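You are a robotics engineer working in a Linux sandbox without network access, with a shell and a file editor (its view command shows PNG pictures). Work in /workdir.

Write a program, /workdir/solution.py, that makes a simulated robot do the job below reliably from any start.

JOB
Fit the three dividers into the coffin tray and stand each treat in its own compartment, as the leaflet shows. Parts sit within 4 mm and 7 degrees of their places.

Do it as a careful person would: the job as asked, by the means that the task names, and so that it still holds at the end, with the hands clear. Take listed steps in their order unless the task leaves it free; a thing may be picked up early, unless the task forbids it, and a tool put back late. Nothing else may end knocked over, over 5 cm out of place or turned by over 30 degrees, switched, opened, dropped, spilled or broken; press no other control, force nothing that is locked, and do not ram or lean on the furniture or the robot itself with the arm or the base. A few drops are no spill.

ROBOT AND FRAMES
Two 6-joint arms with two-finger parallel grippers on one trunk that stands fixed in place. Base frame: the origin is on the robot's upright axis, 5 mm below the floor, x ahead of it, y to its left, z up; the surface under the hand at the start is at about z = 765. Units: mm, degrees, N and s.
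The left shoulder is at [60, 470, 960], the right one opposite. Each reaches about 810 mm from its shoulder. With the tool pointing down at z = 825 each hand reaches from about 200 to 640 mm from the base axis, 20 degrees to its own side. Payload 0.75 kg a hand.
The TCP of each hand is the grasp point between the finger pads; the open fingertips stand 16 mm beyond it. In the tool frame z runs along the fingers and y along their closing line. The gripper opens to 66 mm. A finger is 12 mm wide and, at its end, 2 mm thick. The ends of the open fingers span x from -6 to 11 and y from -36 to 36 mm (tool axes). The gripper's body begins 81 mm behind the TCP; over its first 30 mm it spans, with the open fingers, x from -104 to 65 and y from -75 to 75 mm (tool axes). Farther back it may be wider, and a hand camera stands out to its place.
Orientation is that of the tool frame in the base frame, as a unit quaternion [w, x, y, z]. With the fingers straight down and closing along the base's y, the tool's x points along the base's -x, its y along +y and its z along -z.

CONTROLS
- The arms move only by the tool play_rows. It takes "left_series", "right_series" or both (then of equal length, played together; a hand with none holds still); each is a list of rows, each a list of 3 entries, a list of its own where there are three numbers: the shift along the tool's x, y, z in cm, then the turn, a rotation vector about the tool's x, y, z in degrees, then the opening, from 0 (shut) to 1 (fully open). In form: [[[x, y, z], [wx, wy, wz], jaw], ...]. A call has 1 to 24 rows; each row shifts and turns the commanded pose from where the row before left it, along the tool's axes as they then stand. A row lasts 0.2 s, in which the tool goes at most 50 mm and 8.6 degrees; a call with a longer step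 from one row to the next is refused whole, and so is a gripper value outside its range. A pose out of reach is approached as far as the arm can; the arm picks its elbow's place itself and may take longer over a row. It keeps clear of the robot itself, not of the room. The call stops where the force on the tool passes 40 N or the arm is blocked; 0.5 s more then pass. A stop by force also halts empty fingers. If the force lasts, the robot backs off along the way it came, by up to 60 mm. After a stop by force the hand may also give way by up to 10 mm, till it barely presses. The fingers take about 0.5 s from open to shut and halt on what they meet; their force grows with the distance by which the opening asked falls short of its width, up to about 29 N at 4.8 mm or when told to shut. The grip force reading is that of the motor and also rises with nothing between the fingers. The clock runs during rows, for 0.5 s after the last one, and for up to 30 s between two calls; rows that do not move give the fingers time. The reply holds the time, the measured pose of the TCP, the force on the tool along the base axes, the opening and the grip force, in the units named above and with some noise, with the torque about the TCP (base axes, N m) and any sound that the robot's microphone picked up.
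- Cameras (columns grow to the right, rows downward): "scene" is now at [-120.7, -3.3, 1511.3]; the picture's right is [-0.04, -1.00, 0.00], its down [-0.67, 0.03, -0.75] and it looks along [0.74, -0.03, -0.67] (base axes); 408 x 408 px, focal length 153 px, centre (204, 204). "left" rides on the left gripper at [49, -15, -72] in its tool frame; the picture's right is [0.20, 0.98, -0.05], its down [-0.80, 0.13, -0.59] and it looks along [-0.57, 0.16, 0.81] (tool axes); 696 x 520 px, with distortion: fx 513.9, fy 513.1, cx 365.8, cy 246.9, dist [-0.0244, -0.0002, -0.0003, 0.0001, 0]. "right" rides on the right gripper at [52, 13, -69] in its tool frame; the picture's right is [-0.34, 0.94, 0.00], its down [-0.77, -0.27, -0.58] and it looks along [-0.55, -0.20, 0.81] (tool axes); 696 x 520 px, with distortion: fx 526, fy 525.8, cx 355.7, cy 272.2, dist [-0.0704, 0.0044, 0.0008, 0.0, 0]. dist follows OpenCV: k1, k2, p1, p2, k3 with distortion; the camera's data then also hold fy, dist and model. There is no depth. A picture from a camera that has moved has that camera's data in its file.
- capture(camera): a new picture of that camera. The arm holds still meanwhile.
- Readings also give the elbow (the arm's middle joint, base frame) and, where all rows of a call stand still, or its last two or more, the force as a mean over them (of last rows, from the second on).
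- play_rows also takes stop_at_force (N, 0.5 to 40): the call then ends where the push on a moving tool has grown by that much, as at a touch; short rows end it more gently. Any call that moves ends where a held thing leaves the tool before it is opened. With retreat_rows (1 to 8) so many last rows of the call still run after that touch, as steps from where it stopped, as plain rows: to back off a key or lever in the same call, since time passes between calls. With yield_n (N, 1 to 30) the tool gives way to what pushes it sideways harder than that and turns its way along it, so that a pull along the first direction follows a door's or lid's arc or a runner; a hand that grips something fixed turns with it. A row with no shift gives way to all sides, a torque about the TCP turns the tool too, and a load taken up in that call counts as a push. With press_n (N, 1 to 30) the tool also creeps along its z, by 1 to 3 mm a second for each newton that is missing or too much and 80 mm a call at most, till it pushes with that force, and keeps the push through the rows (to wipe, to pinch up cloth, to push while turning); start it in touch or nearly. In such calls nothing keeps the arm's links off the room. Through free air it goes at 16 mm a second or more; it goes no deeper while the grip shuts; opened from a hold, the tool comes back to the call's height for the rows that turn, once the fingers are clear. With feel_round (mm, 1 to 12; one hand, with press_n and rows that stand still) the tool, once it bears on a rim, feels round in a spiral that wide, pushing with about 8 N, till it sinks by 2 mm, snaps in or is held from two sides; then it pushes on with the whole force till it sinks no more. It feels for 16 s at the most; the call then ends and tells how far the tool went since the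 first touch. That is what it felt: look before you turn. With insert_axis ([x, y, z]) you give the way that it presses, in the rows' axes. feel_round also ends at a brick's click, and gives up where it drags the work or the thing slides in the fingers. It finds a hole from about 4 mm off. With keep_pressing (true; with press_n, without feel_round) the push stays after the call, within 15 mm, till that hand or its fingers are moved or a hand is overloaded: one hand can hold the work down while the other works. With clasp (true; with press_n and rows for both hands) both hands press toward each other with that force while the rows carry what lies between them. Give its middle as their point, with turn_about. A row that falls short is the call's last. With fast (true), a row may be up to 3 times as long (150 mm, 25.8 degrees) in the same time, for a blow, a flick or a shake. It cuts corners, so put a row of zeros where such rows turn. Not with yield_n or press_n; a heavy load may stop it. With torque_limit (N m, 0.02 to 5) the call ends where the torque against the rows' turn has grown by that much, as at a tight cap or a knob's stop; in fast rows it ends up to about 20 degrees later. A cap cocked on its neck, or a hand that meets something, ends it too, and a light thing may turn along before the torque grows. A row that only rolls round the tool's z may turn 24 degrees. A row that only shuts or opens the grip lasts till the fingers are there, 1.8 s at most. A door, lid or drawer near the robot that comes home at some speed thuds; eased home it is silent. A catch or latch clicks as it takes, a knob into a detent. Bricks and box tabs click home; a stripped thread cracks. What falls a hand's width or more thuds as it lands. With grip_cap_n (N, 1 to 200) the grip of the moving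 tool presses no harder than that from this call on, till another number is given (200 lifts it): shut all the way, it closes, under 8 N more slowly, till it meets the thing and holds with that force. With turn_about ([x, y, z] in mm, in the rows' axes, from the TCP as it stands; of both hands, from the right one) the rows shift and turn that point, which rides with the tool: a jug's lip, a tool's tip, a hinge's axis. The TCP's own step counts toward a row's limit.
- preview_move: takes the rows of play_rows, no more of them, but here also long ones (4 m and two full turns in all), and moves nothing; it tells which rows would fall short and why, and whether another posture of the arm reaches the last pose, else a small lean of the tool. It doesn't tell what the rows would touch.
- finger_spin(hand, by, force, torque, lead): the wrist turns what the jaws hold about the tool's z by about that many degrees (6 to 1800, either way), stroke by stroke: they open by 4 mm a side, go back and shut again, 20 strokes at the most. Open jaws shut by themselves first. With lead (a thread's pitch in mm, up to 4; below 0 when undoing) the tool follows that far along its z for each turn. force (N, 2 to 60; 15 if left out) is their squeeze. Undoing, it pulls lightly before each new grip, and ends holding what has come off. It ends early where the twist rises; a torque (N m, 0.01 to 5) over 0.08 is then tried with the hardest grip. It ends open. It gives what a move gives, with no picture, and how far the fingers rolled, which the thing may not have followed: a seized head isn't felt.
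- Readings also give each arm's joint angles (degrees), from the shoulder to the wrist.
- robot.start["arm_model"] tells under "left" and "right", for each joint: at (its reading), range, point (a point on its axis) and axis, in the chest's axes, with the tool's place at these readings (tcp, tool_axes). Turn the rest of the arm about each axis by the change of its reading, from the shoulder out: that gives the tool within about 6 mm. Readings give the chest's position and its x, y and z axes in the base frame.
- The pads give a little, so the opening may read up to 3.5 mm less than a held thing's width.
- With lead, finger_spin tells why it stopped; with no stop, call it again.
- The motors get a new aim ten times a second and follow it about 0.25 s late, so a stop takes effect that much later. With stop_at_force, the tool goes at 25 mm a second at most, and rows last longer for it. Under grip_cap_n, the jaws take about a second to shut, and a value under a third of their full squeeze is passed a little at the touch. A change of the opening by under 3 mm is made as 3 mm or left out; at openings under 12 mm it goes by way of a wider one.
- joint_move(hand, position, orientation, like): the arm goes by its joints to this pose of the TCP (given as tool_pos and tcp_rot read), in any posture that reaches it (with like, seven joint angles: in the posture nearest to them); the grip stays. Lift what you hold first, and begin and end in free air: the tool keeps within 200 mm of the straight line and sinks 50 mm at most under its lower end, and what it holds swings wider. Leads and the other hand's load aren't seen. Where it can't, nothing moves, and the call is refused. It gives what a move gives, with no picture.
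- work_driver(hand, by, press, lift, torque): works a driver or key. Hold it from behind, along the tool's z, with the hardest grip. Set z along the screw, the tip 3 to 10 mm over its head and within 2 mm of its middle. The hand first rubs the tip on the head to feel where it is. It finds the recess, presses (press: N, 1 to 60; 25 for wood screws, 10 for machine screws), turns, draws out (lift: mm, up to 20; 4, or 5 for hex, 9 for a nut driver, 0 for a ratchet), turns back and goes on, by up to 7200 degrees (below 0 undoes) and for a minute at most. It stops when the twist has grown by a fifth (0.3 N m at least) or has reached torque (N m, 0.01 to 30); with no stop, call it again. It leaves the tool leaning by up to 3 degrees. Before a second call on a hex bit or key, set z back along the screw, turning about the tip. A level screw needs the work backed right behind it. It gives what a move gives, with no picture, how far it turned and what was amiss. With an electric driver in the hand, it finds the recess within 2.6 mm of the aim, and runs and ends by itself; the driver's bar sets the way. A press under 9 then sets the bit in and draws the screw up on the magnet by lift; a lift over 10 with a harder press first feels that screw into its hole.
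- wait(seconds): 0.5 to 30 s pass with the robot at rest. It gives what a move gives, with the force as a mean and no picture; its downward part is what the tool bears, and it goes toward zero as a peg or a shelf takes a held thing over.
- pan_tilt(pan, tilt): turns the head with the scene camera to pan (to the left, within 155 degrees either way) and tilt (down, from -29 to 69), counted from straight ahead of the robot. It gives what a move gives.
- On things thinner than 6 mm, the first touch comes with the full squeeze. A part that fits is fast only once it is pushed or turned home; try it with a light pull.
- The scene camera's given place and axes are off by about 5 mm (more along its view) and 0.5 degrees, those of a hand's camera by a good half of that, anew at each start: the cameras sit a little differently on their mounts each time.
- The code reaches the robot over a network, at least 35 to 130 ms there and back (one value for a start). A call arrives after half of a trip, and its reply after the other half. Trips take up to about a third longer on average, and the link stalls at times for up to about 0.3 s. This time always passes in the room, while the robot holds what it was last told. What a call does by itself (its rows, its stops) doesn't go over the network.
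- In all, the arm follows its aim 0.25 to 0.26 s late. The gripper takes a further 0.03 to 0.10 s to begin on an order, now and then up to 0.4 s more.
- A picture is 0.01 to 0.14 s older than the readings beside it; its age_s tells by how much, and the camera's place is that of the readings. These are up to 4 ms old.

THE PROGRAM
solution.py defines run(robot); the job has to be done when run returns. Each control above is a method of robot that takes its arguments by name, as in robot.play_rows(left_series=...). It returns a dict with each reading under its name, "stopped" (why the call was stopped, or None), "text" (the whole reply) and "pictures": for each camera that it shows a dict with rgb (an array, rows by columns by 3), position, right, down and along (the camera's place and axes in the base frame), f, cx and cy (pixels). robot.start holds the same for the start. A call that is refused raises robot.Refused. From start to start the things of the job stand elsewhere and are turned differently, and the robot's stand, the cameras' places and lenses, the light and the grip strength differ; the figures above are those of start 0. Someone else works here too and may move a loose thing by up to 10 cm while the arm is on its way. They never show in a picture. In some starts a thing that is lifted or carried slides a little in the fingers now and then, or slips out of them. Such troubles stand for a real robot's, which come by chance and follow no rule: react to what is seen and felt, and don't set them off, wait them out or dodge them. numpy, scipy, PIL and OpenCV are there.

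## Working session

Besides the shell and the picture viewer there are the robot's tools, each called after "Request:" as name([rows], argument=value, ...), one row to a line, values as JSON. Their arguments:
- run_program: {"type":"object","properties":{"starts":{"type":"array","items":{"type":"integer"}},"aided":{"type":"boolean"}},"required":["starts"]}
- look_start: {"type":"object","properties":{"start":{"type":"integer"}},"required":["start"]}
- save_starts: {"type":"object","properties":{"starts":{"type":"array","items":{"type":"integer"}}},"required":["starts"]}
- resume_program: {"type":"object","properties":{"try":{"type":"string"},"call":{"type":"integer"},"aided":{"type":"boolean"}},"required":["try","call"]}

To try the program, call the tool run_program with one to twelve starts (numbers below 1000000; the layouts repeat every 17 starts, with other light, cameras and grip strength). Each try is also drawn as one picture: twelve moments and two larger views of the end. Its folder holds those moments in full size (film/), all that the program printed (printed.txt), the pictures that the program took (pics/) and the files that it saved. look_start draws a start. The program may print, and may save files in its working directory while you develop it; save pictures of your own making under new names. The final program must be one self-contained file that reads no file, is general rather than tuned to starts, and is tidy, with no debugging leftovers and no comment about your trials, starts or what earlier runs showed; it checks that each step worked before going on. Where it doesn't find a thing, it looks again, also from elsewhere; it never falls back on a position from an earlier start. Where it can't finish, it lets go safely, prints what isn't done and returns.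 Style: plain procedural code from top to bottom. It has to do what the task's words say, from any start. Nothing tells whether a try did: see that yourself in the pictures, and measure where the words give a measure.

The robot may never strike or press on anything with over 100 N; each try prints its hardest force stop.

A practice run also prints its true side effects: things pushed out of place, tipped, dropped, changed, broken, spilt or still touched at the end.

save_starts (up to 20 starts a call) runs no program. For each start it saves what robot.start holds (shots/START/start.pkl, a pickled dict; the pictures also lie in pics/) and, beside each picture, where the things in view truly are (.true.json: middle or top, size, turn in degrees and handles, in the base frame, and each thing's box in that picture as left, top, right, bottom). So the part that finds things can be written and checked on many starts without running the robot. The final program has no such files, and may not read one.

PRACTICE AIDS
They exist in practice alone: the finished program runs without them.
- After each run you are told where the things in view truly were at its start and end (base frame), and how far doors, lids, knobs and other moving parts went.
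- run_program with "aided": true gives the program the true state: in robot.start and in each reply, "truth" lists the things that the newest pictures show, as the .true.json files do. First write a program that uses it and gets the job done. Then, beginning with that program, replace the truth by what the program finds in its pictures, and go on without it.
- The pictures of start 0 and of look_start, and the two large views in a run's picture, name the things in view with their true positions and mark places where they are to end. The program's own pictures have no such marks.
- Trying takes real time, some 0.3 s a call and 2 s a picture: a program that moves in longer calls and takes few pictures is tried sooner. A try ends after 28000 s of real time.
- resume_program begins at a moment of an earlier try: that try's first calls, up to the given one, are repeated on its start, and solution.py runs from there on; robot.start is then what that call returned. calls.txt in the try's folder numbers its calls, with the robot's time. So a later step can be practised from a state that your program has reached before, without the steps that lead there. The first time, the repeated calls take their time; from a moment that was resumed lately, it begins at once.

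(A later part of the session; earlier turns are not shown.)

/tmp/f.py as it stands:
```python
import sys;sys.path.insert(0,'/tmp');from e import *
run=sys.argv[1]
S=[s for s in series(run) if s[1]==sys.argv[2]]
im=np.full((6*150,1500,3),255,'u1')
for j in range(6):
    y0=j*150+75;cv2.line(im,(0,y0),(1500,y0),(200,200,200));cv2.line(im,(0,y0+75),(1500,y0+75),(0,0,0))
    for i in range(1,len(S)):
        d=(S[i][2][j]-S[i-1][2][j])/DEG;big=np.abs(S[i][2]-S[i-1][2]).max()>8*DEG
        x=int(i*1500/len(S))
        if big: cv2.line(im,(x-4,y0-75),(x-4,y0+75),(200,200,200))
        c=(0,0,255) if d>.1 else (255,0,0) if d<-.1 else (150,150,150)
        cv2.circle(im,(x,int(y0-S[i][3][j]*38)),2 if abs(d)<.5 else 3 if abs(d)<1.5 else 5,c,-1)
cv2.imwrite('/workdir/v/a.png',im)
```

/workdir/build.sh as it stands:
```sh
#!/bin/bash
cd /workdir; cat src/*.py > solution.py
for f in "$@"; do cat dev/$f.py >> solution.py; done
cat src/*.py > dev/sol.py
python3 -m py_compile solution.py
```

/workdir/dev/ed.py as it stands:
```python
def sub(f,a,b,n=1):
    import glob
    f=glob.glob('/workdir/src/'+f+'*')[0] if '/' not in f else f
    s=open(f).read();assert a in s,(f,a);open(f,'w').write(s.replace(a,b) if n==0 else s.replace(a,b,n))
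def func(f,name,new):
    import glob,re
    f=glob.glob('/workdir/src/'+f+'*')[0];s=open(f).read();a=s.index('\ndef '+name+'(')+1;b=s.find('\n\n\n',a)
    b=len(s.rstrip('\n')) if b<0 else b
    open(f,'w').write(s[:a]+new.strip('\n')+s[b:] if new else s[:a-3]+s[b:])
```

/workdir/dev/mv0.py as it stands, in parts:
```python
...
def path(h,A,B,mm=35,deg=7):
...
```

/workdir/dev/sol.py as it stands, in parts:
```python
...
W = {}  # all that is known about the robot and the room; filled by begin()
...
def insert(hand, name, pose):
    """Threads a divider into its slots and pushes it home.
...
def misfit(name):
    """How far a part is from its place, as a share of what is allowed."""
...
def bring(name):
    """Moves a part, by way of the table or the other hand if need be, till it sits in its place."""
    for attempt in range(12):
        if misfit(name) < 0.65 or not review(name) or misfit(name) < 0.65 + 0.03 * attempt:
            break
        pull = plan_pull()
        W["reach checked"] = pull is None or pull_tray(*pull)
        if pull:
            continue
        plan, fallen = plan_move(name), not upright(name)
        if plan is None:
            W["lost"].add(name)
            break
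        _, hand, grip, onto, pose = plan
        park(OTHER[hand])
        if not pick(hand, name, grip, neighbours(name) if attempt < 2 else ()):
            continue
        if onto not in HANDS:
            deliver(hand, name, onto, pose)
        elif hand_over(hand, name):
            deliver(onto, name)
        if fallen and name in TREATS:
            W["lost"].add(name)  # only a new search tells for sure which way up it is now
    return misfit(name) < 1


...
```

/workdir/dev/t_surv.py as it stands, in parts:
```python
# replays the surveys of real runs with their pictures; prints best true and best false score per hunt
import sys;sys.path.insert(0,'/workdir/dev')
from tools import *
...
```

```bash
cd /workdir && cat > /tmp/e.py <<'EOF'
import sys;sys.path.insert(0,'/workdir/dev')
from ed import *
sub('80','''        if plan is None:
            W["lost"].add(name)
            break
''','''        if plan is None:
            if misfit(name) > 1:
                W["lost"].add(name)  # it may have been mistaken
            break
''')
EOF
python3 /tmp/e.py && ./build.sh hooks trace && (OMP_NUM_THREADS=1 timeout 560 python3 dev/t_surv.py 015_start5{1,2,3,4,5,6,7,8,9} > /tmp/a.txt 2>&1 &  OMP_NUM_THREADS=1 timeout 560 python3 dev/t_surv.py 015_start6{0,1,2} 017_start6{3,4,5,6,7,8} > /tmp/b.txt 2>&1; wait; cat /tmp/a.txt /tmp/b.txt)
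```

```text
51 lon 81/60 sho 85/53 mid 86/0 mar 86/0(0.8) cup 90/0 bro 86/56(0.8) pum 88/0(0.4) gho 83/52
52 lon 84/72 sho 83/77 mid 87/0 mar 85/0(0.6) cup 89/0 bro 82/56(0.1) pum 83/0(0.5) gho 81/66
53 lon 89/59 sho 83/50 mid 85/44 mar 89/60(0.5) cup 90/0 bro 77/50(0.5) pum 81/0(0.2) gho 73/51
54 lon 87/66 sho 82/65 mid 90/0 mar 87/0(0.6) cup 90/0 bro 86/0(0.9) pum 84/0(0.9) gho 78/0
55 lon 91/62 sho 88/56 mid 90/60 mar 87/36(0.7) cup 91/0 bro 80/49(0.6) pum 82/44(0.5) gho 75/41
56 lon 91/64 sho 85/56 mid 90/0 mar 88/58(0.4) cup 90/0 bro 78/66(0.5) pum 73/56(0.2) gho 69/63
57 lon 83/67 sho 84/61 mid 80/47 mar 87/0(0.6) cup 88/0 bro 83/49(0.8) pum 88/0(0.7) gho 74/53
58 lon 79/68 sho 89/58 mid 84/0 mar 85/39(0.7) cup 90/0 bro 78/49(0.5) pum 85/37(0.6) gho 72/39
59 lon 92/72 sho 87/70 mid 86/58 mar 91/57(0.2) cup 86/0 bro 91/52(0.7) pum 87/45(0.8) gho 81/74
60 lon 88/73 sho 84/74 mid 92/52 mar 88/0(0.7) cup 89/0 bro 85/43(0.8) pum 86/35(0.6) gho 77/31
61 lon 75/59 sho 89/59 mid 78/45 mar 82/0(0.3) cup 90/0 bro 74/50(0.7) pum 87/0(0.4) gho 67/63
62 lon 84/61 sho 85/64 mid 76/57 mar 90/0(0.5) cup 90/0 bro 86/60(0.6) pum 83/0(0.2) gho 84/41
63 lon 94/69 sho 92/67 mid 87/0 mar 89/0(0.8) cup 91/0 bro 90/47(0.7) pum 86/0(0.8) gho 83/0
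64 lon 90/65 sho 94/65 mid 93/64 mar 85/0(0.3) cup 88/0 bro 79/44(0.4) pum 87/34(0.3) gho 77/38
65 lon 85/68 sho 91/70 mid 89/0 mar 86/47(0.2) cup 90/0 bro 79/60(0.4) pum 90/0(0.3) gho 82/67
66 lon 93/69 sho 81/65 mid 94/51 mar 89/0(0.1) cup 91/0 bro 87/55(0.8) pum 86/0(0.3) gho 83/40
67 lon 82/56 sho 84/62 mid 82/0 mar 89/60(0.7) cup 90/0 bro 88/50(0.8) pum 90/0(0.8) gho 77/36
68 lon 80/60 sho 83/63 mid 88/49 mar 88/0(0.8) cup 90/0 bro 86/53(0.8) pum 83/0(0.6) gho 81/48
```

Request:
run_program(starts=[69,70,71,72,73,74,75,76,77,78,79,80], aided=true)

```text
start 69: the program ran to its end; ended at 736 s after 444 calls; force stops 0; side effects: none; picture: runs/025_start69/film.png
truly, at the start (base frame, mm): coffin tray middle [468.0, -138.0, 774.0], turned -69.0 degrees; long cross divider middle [469.0, -422.0, 778.0], turned 160.0 degrees; short cross divider middle [485.0, -343.0, 778.0], turned 160.0 degrees; middle divider middle [471.0, -380.0, 778.0], turned 160.0 degrees; meringue ghost middle [553.0, 84.0, 790.0], turned -81.0 degrees; lime marshmallow middle [424.0, 108.0, 784.0], turned 169.0 degrees; mini cupcake middle [420.0, 50.0, 789.0], turned -84.0 degrees; cobweb brownie middle [554.0, 158.0, 781.0], turned -71.0 degrees; pumpkin cake middle [488.0, 108.0, 786.0], turned 17.0 degrees; divider holder middle [471.0, -380.0, 765.0], turned -110.0 degrees; white serving slab middle [481.0, 110.0, 762.0], turned -77.0 degrees; sweets board leaflet middle [730.0, -299.0, 891.0], turned -94.0 degrees
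truly, at the end (base frame, mm): coffin tray middle [468.0, -138.0, 774.0], turned -69.0 degrees; long cross divider middle [450.0, -92.0, 781.0], turned -159.0 degrees; short cross divider middle [482.0, -173.0, 781.0], turned 21.0 degrees; middle divider middle [456.0, -105.0, 781.0], turned -69.0 degrees; meringue ghost middle [466.0, -51.0, 790.0], turned -69.0 degrees; lime marshmallow middle [412.0, -73.0, 784.0], turned -125.0 degrees; mini cupcake middle [492.0, -125.0, 789.0], turned -121.0 degrees; cobweb brownie middle [440.0, -145.0, 781.0], turned -110.0 degrees; pumpkin cake middle [496.0, -213.0, 786.0], turned -53.0 degrees; divider holder middle [471.0, -381.0, 765.0], turned -110.0 degrees; pizza box lid middle [598.0, 453.0, 796.0], turned to -0.0 degrees (shut 0.0, open 125.0); pizza box middle [582.0, 454.0, 778.0], turned 87.0 degrees
truly, parts that move: pizza box lid turns from 0 (shut) to 125 (open) degrees: -0 at the start, -0 to -0 on the way, -0 at the end; straw box flap turns from 0 (shut) to 88 (open) degrees: 0 at the start, 0 to 0 on the way, 0 at the end
0-31 survey True
All dividers and treats are in place.
VERDICT OK lon 0.5/0/0 sho 0.7/0/0 mid 1.3/0/0 gho 1.2/0/0 mar 1.7/0/0 cup 2.4/0/0 bro 1.3/0/0 pum 0.8/0/0
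cpu 62 calls 444

start 70: the program ran to its end; ended at 837 s after 507 calls; force stops 0; side effects: none; picture: runs/025_start70/film.png
truly, at the start (base frame, mm): coffin tray middle [547.0, -45.0, 769.0], turned -79.0 degrees; long cross divider middle [524.0, -280.0, 774.0], turned -160.0 degrees; short cross divider middle [554.0, -365.0, 774.0], turned 20.0 degrees; middle divider middle [539.0, -322.0, 774.0], turned 20.0 degrees; meringue ghost middle [521.0, 283.0, 787.0], turned -30.0 degrees; lime marshmallow middle [585.0, 235.0, 779.0], turned 96.0 degrees; mini cupcake middle [527.0, 189.0, 785.0], turned -8.0 degrees; cobweb brownie middle [653.0, 230.0, 776.0], turned 27.0 degrees; pumpkin cake middle [650.0, 292.0, 781.0], turned -51.0 degrees; divider holder middle [539.0, -322.0, 759.0], turned 110.0 degrees
truly, at the end (base frame, mm): coffin tray middle [546.0, -50.0, 769.0], turned -79.0 degrees; long cross divider middle [536.0, 4.0, 777.0], turned -169.0 degrees; short cross divider middle [554.0, -92.0, 777.0], turned 11.0 degrees; middle divider middle [538.0, -12.0, 777.0], turned -79.0 degrees; meringue ghost middle [560.0, 44.0, 788.0], turned -81.0 degrees; lime marshmallow middle [499.0, 35.0, 780.0], turned 152.0 degrees; mini cupcake middle [576.0, -40.0, 786.0], turned -119.0 degrees; cobweb brownie middle [513.0, -51.0, 777.0], turned -8.0 degrees; pumpkin cake middle [561.0, -139.0, 782.0], turned -146.0 degrees; divider holder middle [539.0, -323.0, 759.0], turned 110.0 degrees; pizza box lid middle [594.0, 538.0, 792.0], turned to -0.0 degrees (shut 0.0, open 125.0); pizza box middle [576.0, 537.0, 773.0], turned 92.0 degrees
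truly, parts that move: pizza box lid turns from 0 (shut) to 125 (open) degrees: -0 at the start, -0 to -0 on the way, -0 at the end; straw box flap turns from 0 (shut) to 88 (open) degrees: 0 at the start, 0 to 0 on the way, 0 at the end
0-31 survey True
367-367 hunt pum 0
All dividers and treats are in place.
VERDICT OK lon 0.8/0/0 sho 0.4/0/0 mid 0.8/0/0 gho 2.9/2/0 mar 1.8/0/0 cup 1.8/0/0 bro 0.4/0/0 pum 2.3/0/0
cpu 68 calls 507

start 71: the program ran to its end; ended at 802 s after 472 calls; force stops 0; side effects: none; picture: runs/025_start71/film.png
truly, at the start (base frame, mm): coffin tray middle [460.0, -126.0, 780.0], turned -95.0 degrees; long cross divider middle [624.0, 35.0, 784.0], turned 150.0 degrees; short cross divider middle [663.0, 133.0, 778.0], turned 149.0 degrees; middle divider middle [645.0, 71.0, 784.0], turned 150.0 degrees; meringue ghost middle [530.0, -330.0, 796.0], turned -145.0 degrees; lime marshmallow middle [535.0, -393.0, 789.0], turned -179.0 degrees; mini cupcake middle [462.0, -359.0, 795.0], turned 137.0 degrees; cobweb brownie middle [376.0, -429.0, 786.0], turned 123.0 degrees; pumpkin cake middle [399.0, -350.0, 791.0], turned -114.0 degrees; white serving slab middle [459.0, -385.0, 767.0], turned -82.0 degrees; sweets board leaflet middle [714.0, -315.0, 893.0], turned -96.0 degrees; pizza box lid middle [664.0, 449.0, 801.0], turned to -0.0 degrees (shut 0.0, open 125.0); pizza box middle [647.0, 451.0, 783.0], turned 82.0 degrees
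truly, at the end (base frame, mm): coffin tray middle [459.0, -125.0, 780.0], turned -94.0 degrees; long cross divider middle [463.0, -74.0, 787.0], turned 176.0 degrees; short cross divider middle [455.0, -165.0, 787.0], turned -4.0 degrees; middle divider middle [461.0, -89.0, 787.0], turned -95.0 degrees; meringue ghost middle [495.0, -42.0, 797.0], turned -96.0 degrees; lime marshmallow middle [436.0, -38.0, 790.0], turned -153.0 degrees; mini cupcake middle [491.0, -122.0, 796.0], turned -49.0 degrees; cobweb brownie middle [431.0, -118.0, 787.0], turned 118.0 degrees; pumpkin cake middle [454.0, -208.0, 792.0], turned 154.0 degrees; white serving slab middle [459.0, -385.0, 767.0], turned -82.0 degrees; pizza box lid middle [664.0, 449.0, 801.0], turned to -0.0 degrees (shut 0.0, open 125.0); pizza box middle [647.0, 451.0, 783.0], turned 82.0 degrees
truly, parts that move: pizza box lid turns from 0 (shut) to 125 (open) degrees: -0 at the start, -0 to -0 on the way, -0 at the end; straw box flap turns from 0 (shut) to 88 (open) degrees: 0 at the start, 0 to 0 on the way, 0 at the end
0-31 survey True
All dividers and treats are in place.
VERDICT OK lon 0.8/0/0 sho 1.2/0/0 mid 0.6/0/0 gho 1.2/2/0 mar 1.4/0/0 cup 1.2/0/0 bro 2.2/0/0 pum 1.3/0/0
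cpu 60 calls 472

start 72: the program ran to its end; ended at 826 s after 485 calls; force stops 0; side effects: none; picture: runs/025_start72/film.png
truly, at the start (base frame, mm): coffin tray middle [580.0, -84.0, 780.0], turned -88.0 degrees; long cross divider middle [516.0, 130.0, 784.0], turned -155.0 degrees; short cross divider middle [481.0, 206.0, 784.0], turned -155.0 degrees; middle divider middle [498.0, 168.0, 784.0], turned -155.0 degrees; meringue ghost middle [596.0, -371.0, 796.0], turned -37.0 degrees; lime marshmallow middle [494.0, -293.0, 789.0], turned 174.0 degrees; mini cupcake middle [480.0, -370.0, 795.0], turned 83.0 degrees; cobweb brownie middle [547.0, -349.0, 786.0], turned 157.0 degrees; pumpkin cake middle [586.0, -310.0, 791.0], turned 149.0 degrees; divider holder middle [498.0, 168.0, 770.0], turned -65.0 degrees; white serving slab middle [540.0, -338.0, 767.0], turned -98.0 degrees
truly, at the end (base frame, mm): coffin tray middle [547.0, -111.0, 780.0], turned -88.0 degrees; long cross divider middle [544.0, -60.0, 787.0], turned 2.0 degrees; short cross divider middle [548.0, -151.0, 787.0], turned -178.0 degrees; middle divider middle [545.0, -75.0, 787.0], turned -88.0 degrees; meringue ghost middle [574.0, -24.0, 797.0], turned -88.0 degrees; lime marshmallow middle [515.0, -28.0, 790.0], turned 116.0 degrees; mini cupcake middle [578.0, -105.0, 796.0], turned -30.0 degrees; cobweb brownie middle [518.0, -107.0, 787.0], turned 159.0 degrees; pumpkin cake middle [550.0, -194.0, 792.0], turned -117.0 degrees; white serving slab middle [540.0, -338.0, 767.0], turned -98.0 degrees; pizza box lid middle [597.0, 505.0, 802.0], turned to -0.0 degrees (shut 0.0, open 125.0); pizza box middle [581.0, 504.0, 783.0], turned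 93.0 degrees; divider holder middle [496.0, 172.0, 770.0], turned -65.0 degrees
truly, parts that move: pizza box lid turns from 0 (shut) to 125 (open) degrees: -0 at the start, -0 to -0 on the way, -0 at the end; straw box flap turns from 0 (shut) to 88 (open) degrees: 0 at the start, 0 to 0 on the way, 0 at the end
0-30 survey True
34-34 pull r [-30.4 -25.6]
All dividers and treats are in place.
VERDICT OK lon 1.4/0/0 sho 0.4/0/0 mid 0.8/0/0 gho 0.6/0/0 mar 2.4/0/0 cup 0.6/0/0 bro 1.8/0/0 pum 1.2/0/0
cpu 62 calls 485

start 73: the program ran to its end; ended at 736 s after 445 calls; force stops 0; side effects: none; picture: runs/025_start73/film.png
truly, at the start (base frame, mm): coffin tray middle [480.0, -70.0, 769.0], turned -67.0 degrees; long cross divider middle [490.0, -314.0, 773.0], turned -5.0 degrees; short cross divider middle [482.0, -399.0, 773.0], turned -5.0 degrees; middle divider middle [486.0, -357.0, 773.0], turned -5.0 degrees; meringue ghost middle [374.0, 165.0, 786.0], turned -102.0 degrees; lime marshmallow middle [452.0, 199.0, 779.0], turned -50.0 degrees; mini cupcake middle [506.0, 254.0, 784.0], turned 149.0 degrees; cobweb brownie middle [516.0, 192.0, 776.0], turned -31.0 degrees; pumpkin cake middle [415.0, 131.0, 781.0], turned -110.0 degrees; white serving slab middle [457.0, 183.0, 756.0], turned 113.0 degrees; divider holder middle [486.0, -357.0, 759.0], turned 85.0 degrees; black flask middle [685.0, 277.0, 866.0], turned 54.0 degrees; sweets board leaflet middle [727.0, -218.0, 895.0], turned -85.0 degrees
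truly, at the end (base frame, mm): coffin tray middle [481.0, -70.0, 769.0], turned -69.0 degrees; long cross divider middle [462.0, -21.0, 776.0], turned 21.0 degrees; short cross divider middle [496.0, -108.0, 776.0], turned 21.0 degrees; middle divider middle [468.0, -35.0, 776.0], turned -69.0 degrees; meringue ghost middle [477.0, 23.0, 786.0], turned -68.0 degrees; lime marshmallow middle [421.0, 2.0, 779.0], turned 1.0 degrees; mini cupcake middle [508.0, -54.0, 785.0], turned -24.0 degrees; cobweb brownie middle [451.0, -76.0, 776.0], turned -55.0 degrees; pumpkin cake middle [512.0, -150.0, 781.0], turned -59.0 degrees; pizza box lid middle [486.0, 507.0, 790.0], turned to -0.0 degrees (shut 0.0, open 125.0); pizza box middle [470.0, 505.0, 771.0], turned 96.0 degrees; divider holder middle [486.0, -356.0, 759.0], turned 85.0 degrees; white serving slab middle [457.0, 183.0, 756.0], turned 113.0 degrees
truly, parts that move: pizza box lid turns from 0 (shut) to 125 (open) degrees: -0 at the start, -0 to -0 on the way, -0 at the end; straw box flap turns from 0 (shut) to 88 (open) degrees: 0 at the start, 0 to 0 on the way, 0 at the end
0-32 survey True
#230 STOP  [' the arm would meet the other arm; short by 7.0 mm and 1.0 degrees)']
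All dividers and treats are in place.
VERDICT OK lon 0.5/0/0 sho 0.5/0/0 mid 0.9/0/0 gho 0.7/0/0 mar 0.5/0/0 cup 0.5/0/0 bro 1.2/0/0 pum 0.5/0/0
cpu 61 calls 445

start 74: the program ran to its end; ended at 775 s after 468 calls; force stops 0; side effects: none; picture: runs/025_start74/film.png
truly, at the start (base frame, mm): coffin tray middle [498.0, -13.0, 771.0], turned -114.0 degrees; short cross divider middle [616.0, 260.0, 776.0], turned -166.0 degrees; middle divider middle [627.0, 215.0, 776.0], turned -166.0 degrees; meringue ghost middle [433.0, -304.0, 788.0], turned 114.0 degrees; lime marshmallow middle [303.0, -208.0, 781.0], turned -155.0 degrees; mini cupcake middle [272.0, -294.0, 787.0], turned 63.0 degrees; cobweb brownie middle [368.0, -282.0, 778.0], turned 34.0 degrees; pumpkin cake middle [409.0, -246.0, 783.0], turned -82.0 degrees; white serving slab middle [363.0, -265.0, 757.0], turned -101.0 degrees; pizza box lid middle [650.0, 537.0, 792.0], turned to -0.0 degrees (shut 0.0, open 125.0); pizza box middle [634.0, 540.0, 773.0], turned 80.0 degrees; sweets board leaflet middle [683.0, -226.0, 893.0], turned -101.0 degrees
truly, at the end (base frame, mm): coffin tray middle [495.0, -19.0, 771.0], turned -113.0 degrees; long cross divider middle [517.0, 32.0, 779.0], turned 157.0 degrees; short cross divider middle [478.0, -59.0, 779.0], turned 157.0 degrees; middle divider middle [510.0, 17.0, 779.0], turned -113.0 degrees; meringue ghost middle [562.0, 55.0, 790.0], turned -114.0 degrees; lime marshmallow middle [503.0, 80.0, 782.0], turned -148.0 degrees; mini cupcake middle [529.0, -27.0, 788.0], turned 128.0 degrees; cobweb brownie middle [467.0, 0.0, 779.0], turned -49.0 degrees; pumpkin cake middle [460.0, -103.0, 785.0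], turned -180.0 degrees; white serving slab middle [363.0, -265.0, 757.0], turned -101.0 degrees; pizza box lid middle [650.0, 537.0, 792.0], turned to -0.0 degrees (shut 0.0, open 125.0); pizza box middle [634.0, 540.0, 773.0], turned 80.0 degrees
truly, parts that move: pizza box lid turns from 0 (shut) to 125 (open) degrees: -0 at the start, -0 to -0 on the way, -0 at the end; straw box flap turns from 0 (shut) to 88 (open) degrees: 0 at the start, 0 to 0 on the way, 0 at the end
0-30 survey True
#159 STOP  [' the arm would meet the other arm; short by 11.0 mm and 2.0 degrees)']
All dividers and treats are in place.
VERDICT OK lon 0.8/0/0 sho 0.2/0/0 mid 0.3/0/0 gho 0.8/0/0 mar 1.0/0/0 cup 1.4/0/0 bro 1.2/0/0 pum 0.7/0/0
cpu 61 calls 468

start 75: the program ran to its end; ended at 763 s after 455 calls; force stops 0; side effects: none; picture: runs/025_start75/film.png
truly, at the start (base frame, mm): coffin tray middle [486.0, 1.0, 771.0], turned -94.0 degrees; long cross divider middle [448.0, 235.0, 776.0], turned 179.0 degrees; short cross divider middle [449.0, 323.0, 776.0], turned 179.0 degrees; middle divider middle [448.0, 279.0, 776.0], turned 179.0 degrees; meringue ghost middle [505.0, -267.0, 788.0], turned -63.0 degrees; lime marshmallow middle [375.0, -191.0, 781.0], turned 73.0 degrees; mini cupcake middle [374.0, -253.0, 787.0], turned 88.0 degrees; cobweb brownie middle [528.0, -209.0, 778.0], turned 90.0 degrees; pumpkin cake middle [437.0, -212.0, 783.0], turned -159.0 degrees; white serving slab middle [432.0, -231.0, 758.0], turned -103.0 degrees; divider holder middle [448.0, 279.0, 761.0], turned -91.0 degrees; sweets board leaflet middle [712.0, -137.0, 879.0], turned -90.0 degrees
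truly, at the end (base frame, mm): coffin tray middle [487.0, 0.0, 771.0], turned -95.0 degrees; long cross divider middle [491.0, 54.0, 779.0], turned 175.0 degrees; short cross divider middle [482.0, -42.0, 779.0], turned -5.0 degrees; middle divider middle [489.0, 38.0, 779.0], turned -95.0 degrees; meringue ghost middle [524.0, 89.0, 789.0], turned -95.0 degrees; lime marshmallow middle [463.0, 94.0, 782.0], turned 143.0 degrees; mini cupcake middle [518.0, 2.0, 788.0], turned -52.0 degrees; cobweb brownie middle [455.0, 9.0, 779.0], turned 115.0 degrees; pumpkin cake middle [479.0, -86.0, 784.0], turned 120.0 degrees; divider holder middle [448.0, 279.0, 761.0], turned -91.0 degrees; pizza box lid middle [532.0, 606.0, 792.0], turned to -0.0 degrees (shut 0.0, open 125.0); pizza box middle [516.0, 605.0, 774.0], turned 91.0 degrees; white serving slab middle [432.0, -231.0, 758.0], turned -103.0 degrees
truly, parts that move: pizza box lid turns from 0 (shut) to 125 (open) degrees: -0 at the start, -0 to -0 on the way, -0 at the end; straw box flap turns from 0 (shut) to 88 (open) degrees: 0 at the start, 0 to 0 on the way, 0 at the end
0-40 survey True
All dividers and treats are in place.
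VERDICT OK lon 0.9/0/0 sho 1.5/0/0 mid 1.5/0/0 gho 2.4/0/0 mar 1.5/0/0 cup 1.5/0/0 bro 1.3/0/0 pum 2.0/0/0
cpu 65 calls 455

start 76: the program ran to its end; ended at 769 s after 466 calls; force stops 0; side effects: none; picture: runs/025_start76/film.png
truly, at the start (base frame, mm): coffin tray middle [471.0, -39.0, 771.0], turned -92.0 degrees; long cross divider middle [489.0, 179.0, 775.0], turned 159.0 degrees; short cross divider middle [519.0, 256.0, 775.0], turned 159.0 degrees; middle divider middle [504.0, 218.0, 775.0], turned 159.0 degrees; meringue ghost middle [547.0, -279.0, 788.0], turned 39.0 degrees; lime marshmallow middle [541.0, -339.0, 781.0], turned 174.0 degrees; mini cupcake middle [374.0, -311.0, 786.0], turned -104.0 degrees; cobweb brownie middle [478.0, -289.0, 778.0], turned -70.0 degrees; pumpkin cake middle [393.0, -263.0, 783.0], turned 177.0 degrees; white serving slab middle [466.0, -285.0, 759.0], turned -97.0 degrees; divider holder middle [504.0, 218.0, 762.0], turned -111.0 degrees; sweets board leaflet middle [723.0, -205.0, 880.0], turned -93.0 degrees
truly, at the end (base frame, mm): coffin tray middle [472.0, -41.0, 771.0], turned -92.0 degrees; long cross divider middle [473.0, 9.0, 778.0], turned 178.0 degrees; short cross divider middle [470.0, -81.0, 778.0], turned -2.0 degrees; middle divider middle [473.0, -6.0, 778.0], turned -92.0 degrees; meringue ghost middle [505.0, 43.0, 788.0], turned -93.0 degrees; lime marshmallow middle [445.0, 45.0, 781.0], turned -111.0 degrees; mini cupcake middle [503.0, -37.0, 787.0], turned 164.0 degrees; cobweb brownie middle [444.0, -36.0, 778.0], turned -135.0 degrees; pumpkin cake middle [467.0, -125.0, 783.0], turned 144.0 degrees; white serving slab middle [466.0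, -285.0, 759.0], turned -97.0 degrees; pizza box lid middle [579.0, 545.0, 791.0], turned to -0.0 degrees (shut 0.0, open 125.0); pizza box middle [564.0, 546.0, 773.0], turned 88.0 degrees; divider holder middle [504.0, 218.0, 762.0], turned -111.0 degrees
truly, parts that move: pizza box lid turns from 0 (shut) to 125 (open) degrees: -0 at the start, -0 to -0 on the way, -0 at the end; straw box flap turns from 0 (shut) to 88 (open) degrees: 0 at the start, 0 to 0 on the way, 0 at the end
0-30 survey True
294-299 PICK FAILED mar
308-308 hunt mar 0
All dividers and treats are in place.
VERDICT OK lon 1.3/0/0 sho 1.0/0/0 mid 0.3/0/0 gho 0.9/1/0 mar 0.8/0/0 cup 0.7/0/0 bro 2.1/0/0 pum 2.4/0/0
cpu 64 calls 466

start 77: the program ran to its end; ended at 766 s after 448 calls; force stops 0; side effects: none; picture: runs/025_start77/film.png
truly, at the start (base frame, mm): coffin tray middle [457.0, -81.0, 783.0], turned -99.0 degrees; long cross divider middle [514.0, 121.0, 787.0], turned -171.0 degrees; short cross divider middle [502.0, 204.0, 787.0], turned 10.0 degrees; middle divider middle [508.0, 162.0, 787.0], turned -171.0 degrees; meringue ghost middle [460.0, -330.0, 800.0], turned 12.0 degrees; lime marshmallow middle [343.0, -244.0, 793.0], turned 48.0 degrees; mini cupcake middle [362.0, -333.0, 798.0], turned 135.0 degrees; cobweb brownie middle [400.0, -295.0, 790.0], turned 77.0 degrees; pumpkin cake middle [476.0, -257.0, 795.0], turned 32.0 degrees; white serving slab middle [413.0, -302.0, 771.0], turned -95.0 degrees; sweets board leaflet middle [664.0, -229.0, 907.0], turned -93.0 degrees; divider holder middle [508.0, 162.0, 774.0], turned -81.0 degrees
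truly, at the end (base frame, mm): coffin tray middle [456.0, -81.0, 783.0], turned -100.0 degrees; long cross divider middle [466.0, -30.0, 790.0], turned 170.0 degrees; short cross divider middle [450.0, -120.0, 790.0], turned -10.0 degrees; middle divider middle [463.0, -45.0, 790.0], turned -100.0 degrees; meringue ghost middle [501.0, 0.0, 800.0], turned -100.0 degrees; lime marshmallow middle [442.0, 9.0, 793.0], turned -22.0 degrees; mini cupcake middle [489.0, -81.0, 799.0], turned -54.0 degrees; cobweb brownie middle [428.0, -71.0, 790.0], turned 7.0 degrees; pumpkin cake middle [440.0, -165.0, 795.0], turned 53.0 degrees; pizza box lid middle [520.0, 523.0, 803.0], turned to -0.0 degrees (shut 0.0, open 125.0); white serving slab middle [413.0, -302.0, 771.0], turned -95.0 degrees; pizza box middle [504.0, 523.0, 786.0], turned 89.0 degrees; divider holder middle [508.0, 163.0, 774.0], turned -81.0 degrees
truly, parts that move: pizza box lid turns from 0 (shut) to 125 (open) degrees: -0 at the start, -0 to -0 on the way, -0 at the end; straw box flap turns from 0 (shut) to 88 (open) degrees: 0 at the start, 0 to 0 on the way, 0 at the end
0-32 survey True
All dividers and treats are in place.
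VERDICT OK lon 1.0/0/0 sho 1.0/0/0 mid 1.1/0/0 gho 1.4/0/0 mar 0.3/0/0 cup 2.1/0/0 bro 1.3/0/0 pum 1.8/0/0
cpu 61 calls 448

start 78: the program ran to its end; ended at 775 s after 455 calls; force stops 0; side effects: none; picture: runs/025_start78/film.png
truly, at the start (base frame, mm): coffin tray middle [487.0, 73.0, 784.0], turned -87.0 degrees; long cross divider middle [557.0, 293.0, 789.0], turned -175.0 degrees; short cross divider middle [550.0, 379.0, 789.0], turned -175.0 degrees; middle divider middle [554.0, 336.0, 789.0], turned -175.0 degrees; meringue ghost middle [511.0, -238.0, 801.0], turned -84.0 degrees; lime marshmallow middle [386.0, -135.0, 794.0], turned 65.0 degrees; mini cupcake middle [522.0, -167.0, 800.0], turned -135.0 degrees; cobweb brownie middle [465.0, -209.0, 791.0], turned -111.0 degrees; pumpkin cake middle [367.0, -236.0, 796.0], turned 29.0 degrees; white serving slab middle [456.0, -192.0, 772.0], turned -96.0 degrees; divider holder middle [554.0, 336.0, 775.0], turned -85.0 degrees
truly, at the end (base frame, mm): coffin tray middle [486.0, 76.0, 784.0], turned -88.0 degrees; long cross divider middle [485.0, 130.0, 792.0], turned -178.0 degrees; short cross divider middle [487.0, 35.0, 792.0], turned -178.0 degrees; middle divider middle [485.0, 114.0, 792.0], turned -89.0 degrees; meringue ghost middle [514.0, 166.0, 802.0], turned -89.0 degrees; lime marshmallow middle [453.0, 164.0, 795.0], turned 112.0 degrees; mini cupcake middle [518.0, 83.0, 801.0], turned -45.0 degrees; cobweb brownie middle [455.0, 80.0, 792.0], turned -18.0 degrees; pumpkin cake middle [488.0, -12.0, 797.0], turned 107.0 degrees; divider holder middle [553.0, 337.0, 775.0], turned -85.0 degrees; pizza box lid middle [562.0, 661.0, 808.0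], turned to -0.0 degrees (shut 0.0, open 125.0); pizza box middle [545.0, 660.0, 789.0], turned 91.0 degrees; white serving slab middle [456.0, -192.0, 772.0], turned -96.0 degrees
truly, parts that move: pizza box lid turns from 0 (shut) to 125 (open) degrees: -0 at the start, -0 to -0 on the way, -0 at the end; straw box flap turns from 0 (shut) to 88 (open) degrees: 0 at the start, 0 to 0 on the way, 0 at the end
0-32 survey True
319-322 GONE
310-322 PICK FAILED cup
332-332 hunt cup 0
All dividers and treats are in place.
VERDICT OK lon 1.2/0/0 sho 0.8/0/0 mid 1.2/0/0 gho 0.9/0/0 mar 1.0/0/0 cup 1.2/0/0 bro 1.0/0/0 pum 1.6/0/0
cpu 63 calls 455

start 79: the program ran to its end; ended at 635 s after 377 calls; force stops 0; side effects: none; picture: runs/025_start79/film.png
truly, at the start (base frame, mm): coffin tray middle [368.0, 14.0, 773.0], turned -99.0 degrees; long cross divider middle [416.0, -269.0, 777.0], turned -165.0 degrees; short cross divider middle [394.0, -188.0, 777.0], turned -165.0 degrees; middle divider middle [405.0, -229.0, 777.0], turned -165.0 degrees; meringue ghost middle [570.0, 349.0, 790.0], turned -16.0 degrees; lime marshmallow middle [560.0, 261.0, 783.0], turned -151.0 degrees; mini cupcake middle [526.0, 191.0, 789.0], turned 23.0 degrees; cobweb brownie middle [486.0, 231.0, 780.0], turned -46.0 degrees; pumpkin cake middle [644.0, 308.0, 785.0], turned 131.0 degrees; white serving slab middle [558.0, 275.0, 761.0], turned -42.0 degrees; divider holder middle [405.0, -229.0, 763.0], turned -75.0 degrees; sweets board leaflet middle [655.0, -103.0, 881.0], turned -88.0 degrees; black flask middle [702.0, 389.0, 870.0], turned 63.0 degrees; blueberry middle [784.0, 208.0, 817.0], turned -48.0 degrees; blueberry middle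 [787.0, 195.0, 817.0], turned -81.0 degrees; strawberry middle [803.0, 262.0, 827.0], turned -10.0 degrees
truly, at the end (base frame, mm): coffin tray middle [370.0, 20.0, 773.0], turned -100.0 degrees; long cross divider middle [379.0, 71.0, 780.0], turned 170.0 degrees; short cross divider middle [363.0, -20.0, 780.0], turned 170.0 degrees; middle divider middle [375.0, 56.0, 780.0], turned -100.0 degrees; meringue ghost middle [414.0, 100.0, 790.0], turned -99.0 degrees; lime marshmallow middle [356.0, 110.0, 783.0], turned 125.0 degrees; mini cupcake middle [402.0, 20.0, 789.0], turned 90.0 degrees; cobweb brownie middle [341.0, 30.0, 780.0], turned -130.0 degrees; pumpkin cake middle [355.0, -65.0, 785.0], turned 77.0 degrees; pizza box lid middle [448.0, 633.0, 794.0], turned to -0.0 degrees (shut 0.0, open 125.0); pizza box middle [432.0, 632.0, 776.0], turned 93.0 degrees; divider holder middle [405.0, -229.0, 763.0], turned -75.0 degrees; white serving slab middle [558.0, 275.0, 761.0], turned -42.0 degrees; flask cap middle [702.0, 389.0, 977.0], turned 63.0 degrees
truly, parts that move: pizza box lid turns from 0 (shut) to 125 (open) degrees: -0 at the start, -0 to -0 on the way, -0 at the end; straw box flap turns from 0 (shut) to 88 (open) degrees: 0 at the start, 0 to 0 on the way, 0 at the end
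0-31 survey True
All dividers and treats are in place.
VERDICT OK lon 0.4/0/0 sho 0.4/0/0 mid 1.4/0/0 gho 0.7/1/0 mar 0.9/0/0 cup 0.9/0/0 bro 0.6/0/0 pum 1.5/0/0
cpu 57 calls 377

start 80: the program ran to its end; ended at 1019 s after 607 calls; force stops 0; side effects: none; picture: runs/025_start80/film.png
truly, at the start (base frame, mm): coffin tray middle [563.0, -16.0, 779.0], turned -107.0 degrees; long cross divider middle [529.0, 194.0, 784.0], turned 157.0 degrees; short cross divider middle [563.0, 274.0, 784.0], turned 157.0 degrees; middle divider middle [546.0, 234.0, 784.0], turned 157.0 degrees; meringue ghost middle [480.0, -335.0, 796.0], turned -173.0 degrees; lime marshmallow middle [369.0, -218.0, 788.0], turned 103.0 degrees; mini cupcake middle [530.0, -258.0, 794.0], turned -3.0 degrees; cobweb brownie middle [451.0, -271.0, 785.0], turned -107.0 degrees; pumpkin cake middle [368.0, -281.0, 790.0], turned 56.0 degrees; white serving slab middle [432.0, -278.0, 766.0], turned -103.0 degrees; divider holder middle [546.0, 234.0, 769.0], turned -113.0 degrees; sweets board leaflet middle [744.0, -215.0, 895.0], turned -103.0 degrees
truly, at the end (base frame, mm): coffin tray middle [531.0, 8.0, 779.0], turned -108.0 degrees; long cross divider middle [549.0, 59.0, 787.0], turned 162.0 degrees; short cross divider middle [519.0, -32.0, 787.0], turned 162.0 degrees; middle divider middle [543.0, 44.0, 787.0], turned -108.0 degrees; meringue ghost middle [590.0, 84.0, 797.0], turned -108.0 degrees; lime marshmallow middle [530.0, 103.0, 790.0], turned -128.0 degrees; mini cupcake middle [563.0, 3.0, 796.0], turned -27.0 degrees; cobweb brownie middle [501.0, 22.0, 787.0], turned -6.0 degrees; pumpkin cake middle [503.0, -76.0, 792.0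], turned -7.0 degrees; white serving slab middle [432.0, -278.0, 766.0], turned -103.0 degrees; divider holder middle [546.0, 235.0, 769.0], turned -113.0 degrees
truly, parts that move: pizza box lid turns from 0 (shut) to 125 (open) degrees: -0 at the start, -0 to -0 on the way, -0 at the end; straw box flap turns from 0 (shut) to 88 (open) degrees: 0 at the start, 0 to 0 on the way, 0 at the end
0-30 survey True
34-34 pull l [-31.3  26.1]
168-168 pull l [ -5.  -13.2]
519-525 bro>tray 0.93
All dividers and treats are in place.
VERDICT OK lon 1.4/0/0 sho 1.1/0/0 mid 0.8/0/0 gho 1.8/0/0 mar 0.8/0/0 cup 0.5/0/0 bro 1.5/0/0 pum 1.0/0/0
cpu 74 calls 607
```

View /workdir/runs/025_start78/film.png

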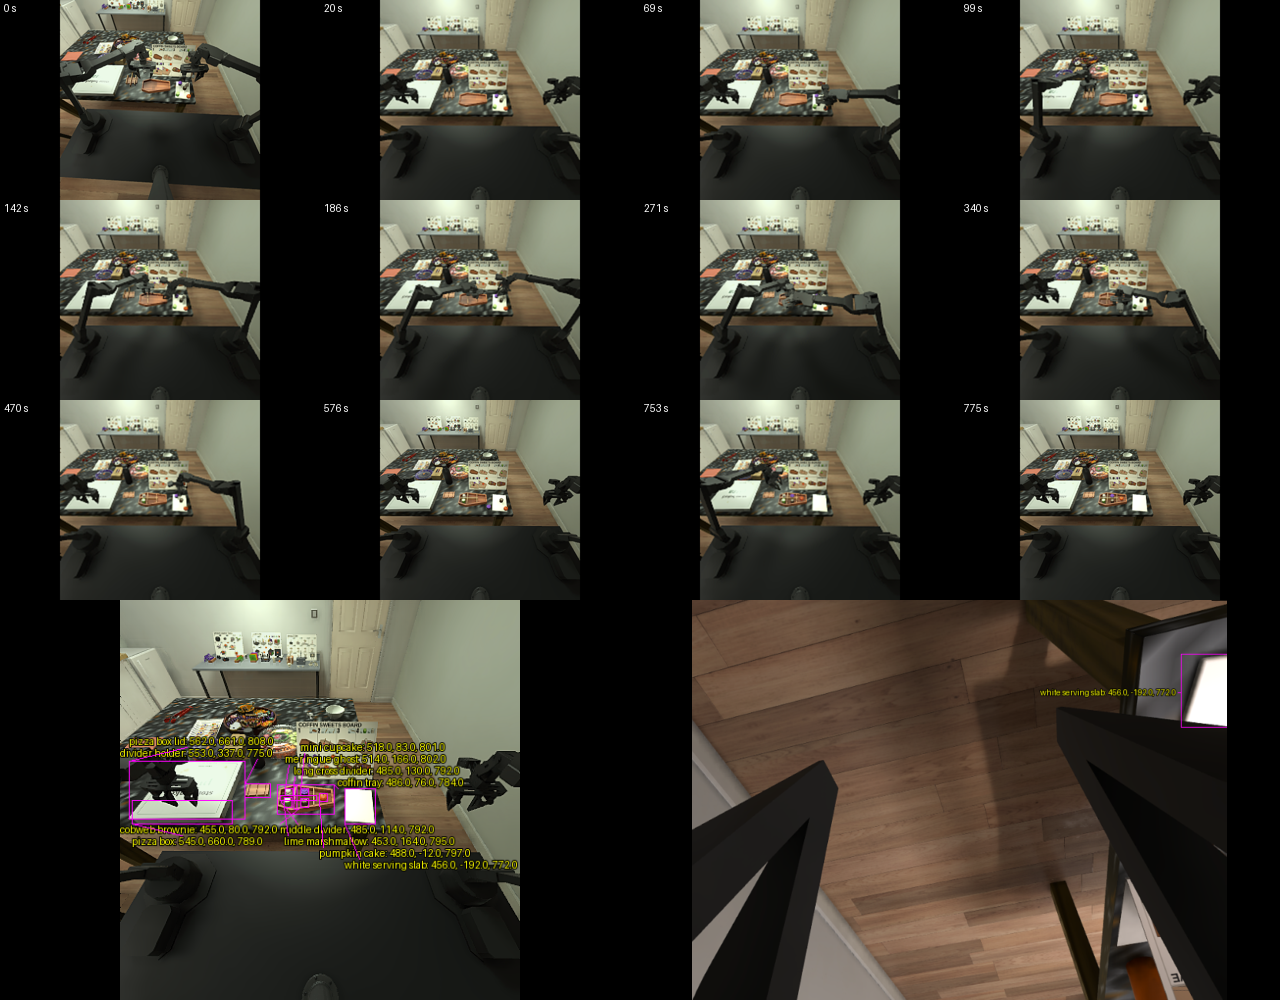

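```bash
cd /workdir && cp -r src bak/src_025b && cat dev/calls.py && python3 dev/calls.py 025_start78 306 326; grep misfit runs/025_start70/notes.txt; cat dev/cmp.py dev/show.py dev/t_treat.py
```

```text
# calls.py run a b : compact list of calls
import sys;sys.path.insert(0,'/workdir/dev')
from tools import *
np.set_printoptions(precision=0)
run=sys.argv[1];start,L,w,T=load(run)
for l in L:
    if not int(sys.argv[2])<=l[0]<=int(sys.argv[3]): continue
    if l[1]!='play_rows': print(l[0],l[1],l[2].get('camera','')[:1],end=' | ');continue
    h=[h for h in HANDS if h+'_series' in l[2]][0];r=l[3];rows=l[2][h+'_series']
    print(l[0],h[0],len(rows),'jaw %.0f gap %.1f'%(rows[-1][2]*66,r[h+'_opening']),np.array(r[h+'_tool_pos']),'q',inverse(h,read_pose(r,h))/DEG,'F',np.array(r[h+'_ft_force']),'STOP' if r['stopped'] else '')
306 r 24 jaw 66 gap 65.8 [326. -41. 871.] q [57. 31. 82.  4. 60. -2.] F [ 4.  5. -1.] 
307 r 4 jaw 66 gap 65.8 [325. -42. 872.] q [57. 30. 83.  4. 59.  3.] F [ 3.  6. -1.] 
308 r 2 jaw 66 gap 65.8 [325. -42. 872.] q [57. 30. 83.  4. 59.  3.] F [ 4.  6. -0.] 
309 capture r | 310 r 20 jaw 66 gap 65.8 [ 261. -465. 1004.] q [ -2. -28. 128.   4.  82.   2.] F [2. 1. 2.] 
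311 l 22 jaw 66 gap 66.0 [321.  -1. 862.] q [-66.  36.  77.  15.  57. -55.] F [-2.  6.  0.] 
312 l 2 jaw 66 gap 66.0 [321.  -1. 862.] q [-66.  36.  77.  15.  57. -55.] F [-3.  7. -0.] 
313 capture l | 314 l 6 jaw 66 gap 66.0 [341.  -6. 837.] q [-64.  40.  74.  14.  56. -54.] F [-3.  6.  0.] 
315 capture l | 316 l 2 jaw 54 gap 55.0 [342.  -7. 837.] q [-64.  40.  74.  15.  55. -54.] F [-2.  5.  2.] 
317 l 7 jaw 54 gap 55.0 [345.  -9. 806.] q [-63.  44.  74.  15.  52. -54.] F [-4.  6.  2.] 
318 l 4 jaw 0 gap 0.0 [346. -10. 806.] q [-63.  44.  73.  15.  52. -54.] F [-2.  3.  1.] 
319 l 5 jaw 0 gap 0.0 [347. -11. 832.] q [-63.  42.  72.  14.  55. -53.] F [-1.  1. -3.] 
320 l 6 jaw 0 gap 0.0 [347. -12. 832.] q [-63.  42.  72.  14.  55. -53.] F [-0.  0. -3.] 
321 l 14 jaw 0 gap 0.0 [336.  -8. 907.] q [-64.  35.  70.  13.  64. -52.] F [ 0.  0. -4.] 
322 l 2 jaw 66 gap 66.0 [336.  -7. 908.] q [-64.  34.  70.  13.  64. -52.] F [ 0.  1. -2.] 
323 l 21 jaw 66 gap 66.0 [ 277.  471. 1005.] q [ -1. -28. 127.   2.  79.   0.] F [4. 0. 1.] 
324 r 19 jaw 66 gap 65.8 [258. -83. 912.] q [ 66.  11. 106.  -8.  48.  33.] F [-1. -3. -0.] 
325 r 2 jaw 66 gap 65.8 [258. -83. 912.] q [ 66.  11. 106.  -8.  48.  33.] F [-2. -4.  0.] 
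326 capture r | #78 lon misfit 0.09
#134 sho misfit 0.22
#166 mid misfit inf
#213 mid misfit 0.18
#248 gho misfit 0.57
#283 mar misfit 0.28
#317 cup misfit inf
#354 cup misfit 0.33
#398 bro misfit inf
#431 bro misfit 0.15
#464 pum misfit inf
#497 pum misfit 0.40
# cmp.py run name first last : truth vs estimate (after each picture) in the seat's frame
import sys;sys.path.insert(0,'/workdir/dev')
from tools import *
np.set_printoptions(precision=1)
def series(run):
    start,L,w,T=load(run);T={};C=[l for l in L if l[1]=='capture']
    for l,nx in zip(C,C[1:]):
        for x in l[3].get('truth',[]): T[x['name']]=x
        W.update(nx[4]);W['q']=l[4]['q']
        yield l,dict(T),{x['name'] for x in l[3].get('truth',[])}
if __name__=='__main__':
  run,name=sys.argv[1],[n for n in THINGS if n.startswith(sys.argv[2])][0]
  for l,T,fresh in series(run):
    if not int(sys.argv[3])<=l[0]<=int(sys.argv[4]) or TN[name] not in fresh: continue
    t=T[TN[name]];s=T['coffin tray']['size'][0]/269;S=truepose(T['coffin tray'])@seat(name);m=SHAPES[name]['middle']*s
    e=inv(where('tray')@seat(name))@where(name)
    print(l[0],l[2]['camera'][0],l[4]['on'][name][:2],W['on'][name][:2],'true',apply(inv(S),t['centre'])-m,t['tilt'],'est',apply(e,m)-m,round(tilt(e)/DEG),'tray',T['coffin tray']['centre'][:2])
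# usage: show.py run name zoom cols calls...   (replays look at these captures, draws fitted edges round the named thing)
import sys;sys.path.insert(0,'/workdir/dev')
from tools import *
run,name,zoom,cols=sys.argv[1],[n for n in THINGS if n.startswith(sys.argv[2])][0],float(sys.argv[3]),int(sys.argv[4])
start,L,w,T=load(run);ims=[];fits=[];of=sol.fit_thing
def ft(view,n,*a):
    f=of(view,n,*a)
    if f: fits.append((n,f))
    return f
sol.fit_thing=ft;labels=[]
for c in sys.argv[5:]:
    raw=c.endswith('r');c=int(c.rstrip('r'))
    l=[l for l in L if l[0]<=c and l[1]=='capture' and l[2]['camera']!='scene'][-1];h=l[2]['camera'];p=picture(run,l);W.update(pickle.loads(pickle.dumps(l[4])))
    W['robot'].capture=lambda camera:{'pictures':{h:p}};fits.clear();v=look([h],name)
    m=project(p,apply(inv(camera(h)),middle(name))) if zoom>1 and name in W['on'] else np.array([348,260]);wd=min(1600//cols,int(696*zoom));ht=wd*3//4
    A=np.array([[-zoom,0,wd/2+zoom*m[0]],[0,-zoom,ht/2+zoom*m[1]]]);im=cv2.warpAffine(p['rgb'][...,::-1].copy(),A,(wd,ht),flags=cv2.INTER_CUBIC)
    if not raw:
        for n,f in fits: draw(p,f['uv']@A[:,:2].T+A[:,2],f['good'],im)
    ims.append(im);labels.append('%d%s '%(l[0],h[0])+' '.join('%s %.2f/%d'%(n[:2],f['quality'],len(f['good'])) for n,f in fits))
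tile(ims,cols,1,flip=False,labels=labels)
# est-true of treats in the two-camera looks just before lowering and just after release, for several settings
import sys;sys.path.insert(0,'/workdir/dev')
from tools import *
import os
name=[n for n in TREATS if n.startswith(sys.argv[1])][0];settings=sys.argv[2:]
runs=[r for r in sorted(os.listdir('/workdir/runs')) if r[:3] in('014','015','016')]
res={}
op=sol.prepare
for run in runs:
    start,L,w,T=load(run);T={}
    for a,b in zip(L,L[1:]):
        for l in (a,b):
            for x in l[3].get('truth',[]) or []: T[x['name']]=x
        if not(a[1]==b[1]=='capture' and 'scene' not in (a[2]['camera'],b[2]['camera'])) or name not in a[4]['on'] or TN[name] not in T: continue
        W.update(pickle.loads(pickle.dumps(a[4])));h=b[2]['camera']
        if norm(where(h)[:2,3]-middle(name)[:2])>45 or W['on'][name] not in(h,'tray') or norm((where('tray')@seat(name)-where(name))[:3,3])>15 or (W['on'][name]=='tray' and held_by(h)): continue
        pics={l[2]['camera']:picture(run,l) for l in (a,b)};W['robot'].capture=lambda camera:{'pictures':pics};cache={}
        sol.prepare=lambda p,hh:cache.setdefault(hh,None) or cache.__setitem__(hh,op(p,hh)) or cache[hh]
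        for s in settings:
            exec(s,sol.__dict__);W.update(pickle.loads(pickle.dumps(a[4])));fits=[];of=sol.fit_views
            def fv(v,n):
                g=of(v,n)
                if n==name: fits.append(g.mean() if len(g) else 0)
                return g
            sol.fit_views=fv;ok=watch(h,name);sol.fit_views=of
            e=apply(inv(where('tray')),middle(name))-apply(inv(truepose(T['coffin tray'])),T[TN[name]]['centre'])
            res.setdefault((s,W['on'][name]=='tray'),[]).append(np.r_[e,max(fits),ok])
for (s,k),E in res.items():
    E=np.array(E);print(s[-40:],'free' if k else 'held',len(E),'mean',E[:,:3].mean(0),'sd',E[:,:3].std(0),'max %.1f'%norm(E[:,:2],axis=1).max(),'q %.2f min %.2f'%(E[:,3].mean(),E[:,3].min()),'miss',int((E[:,4]==0).sum()))
```

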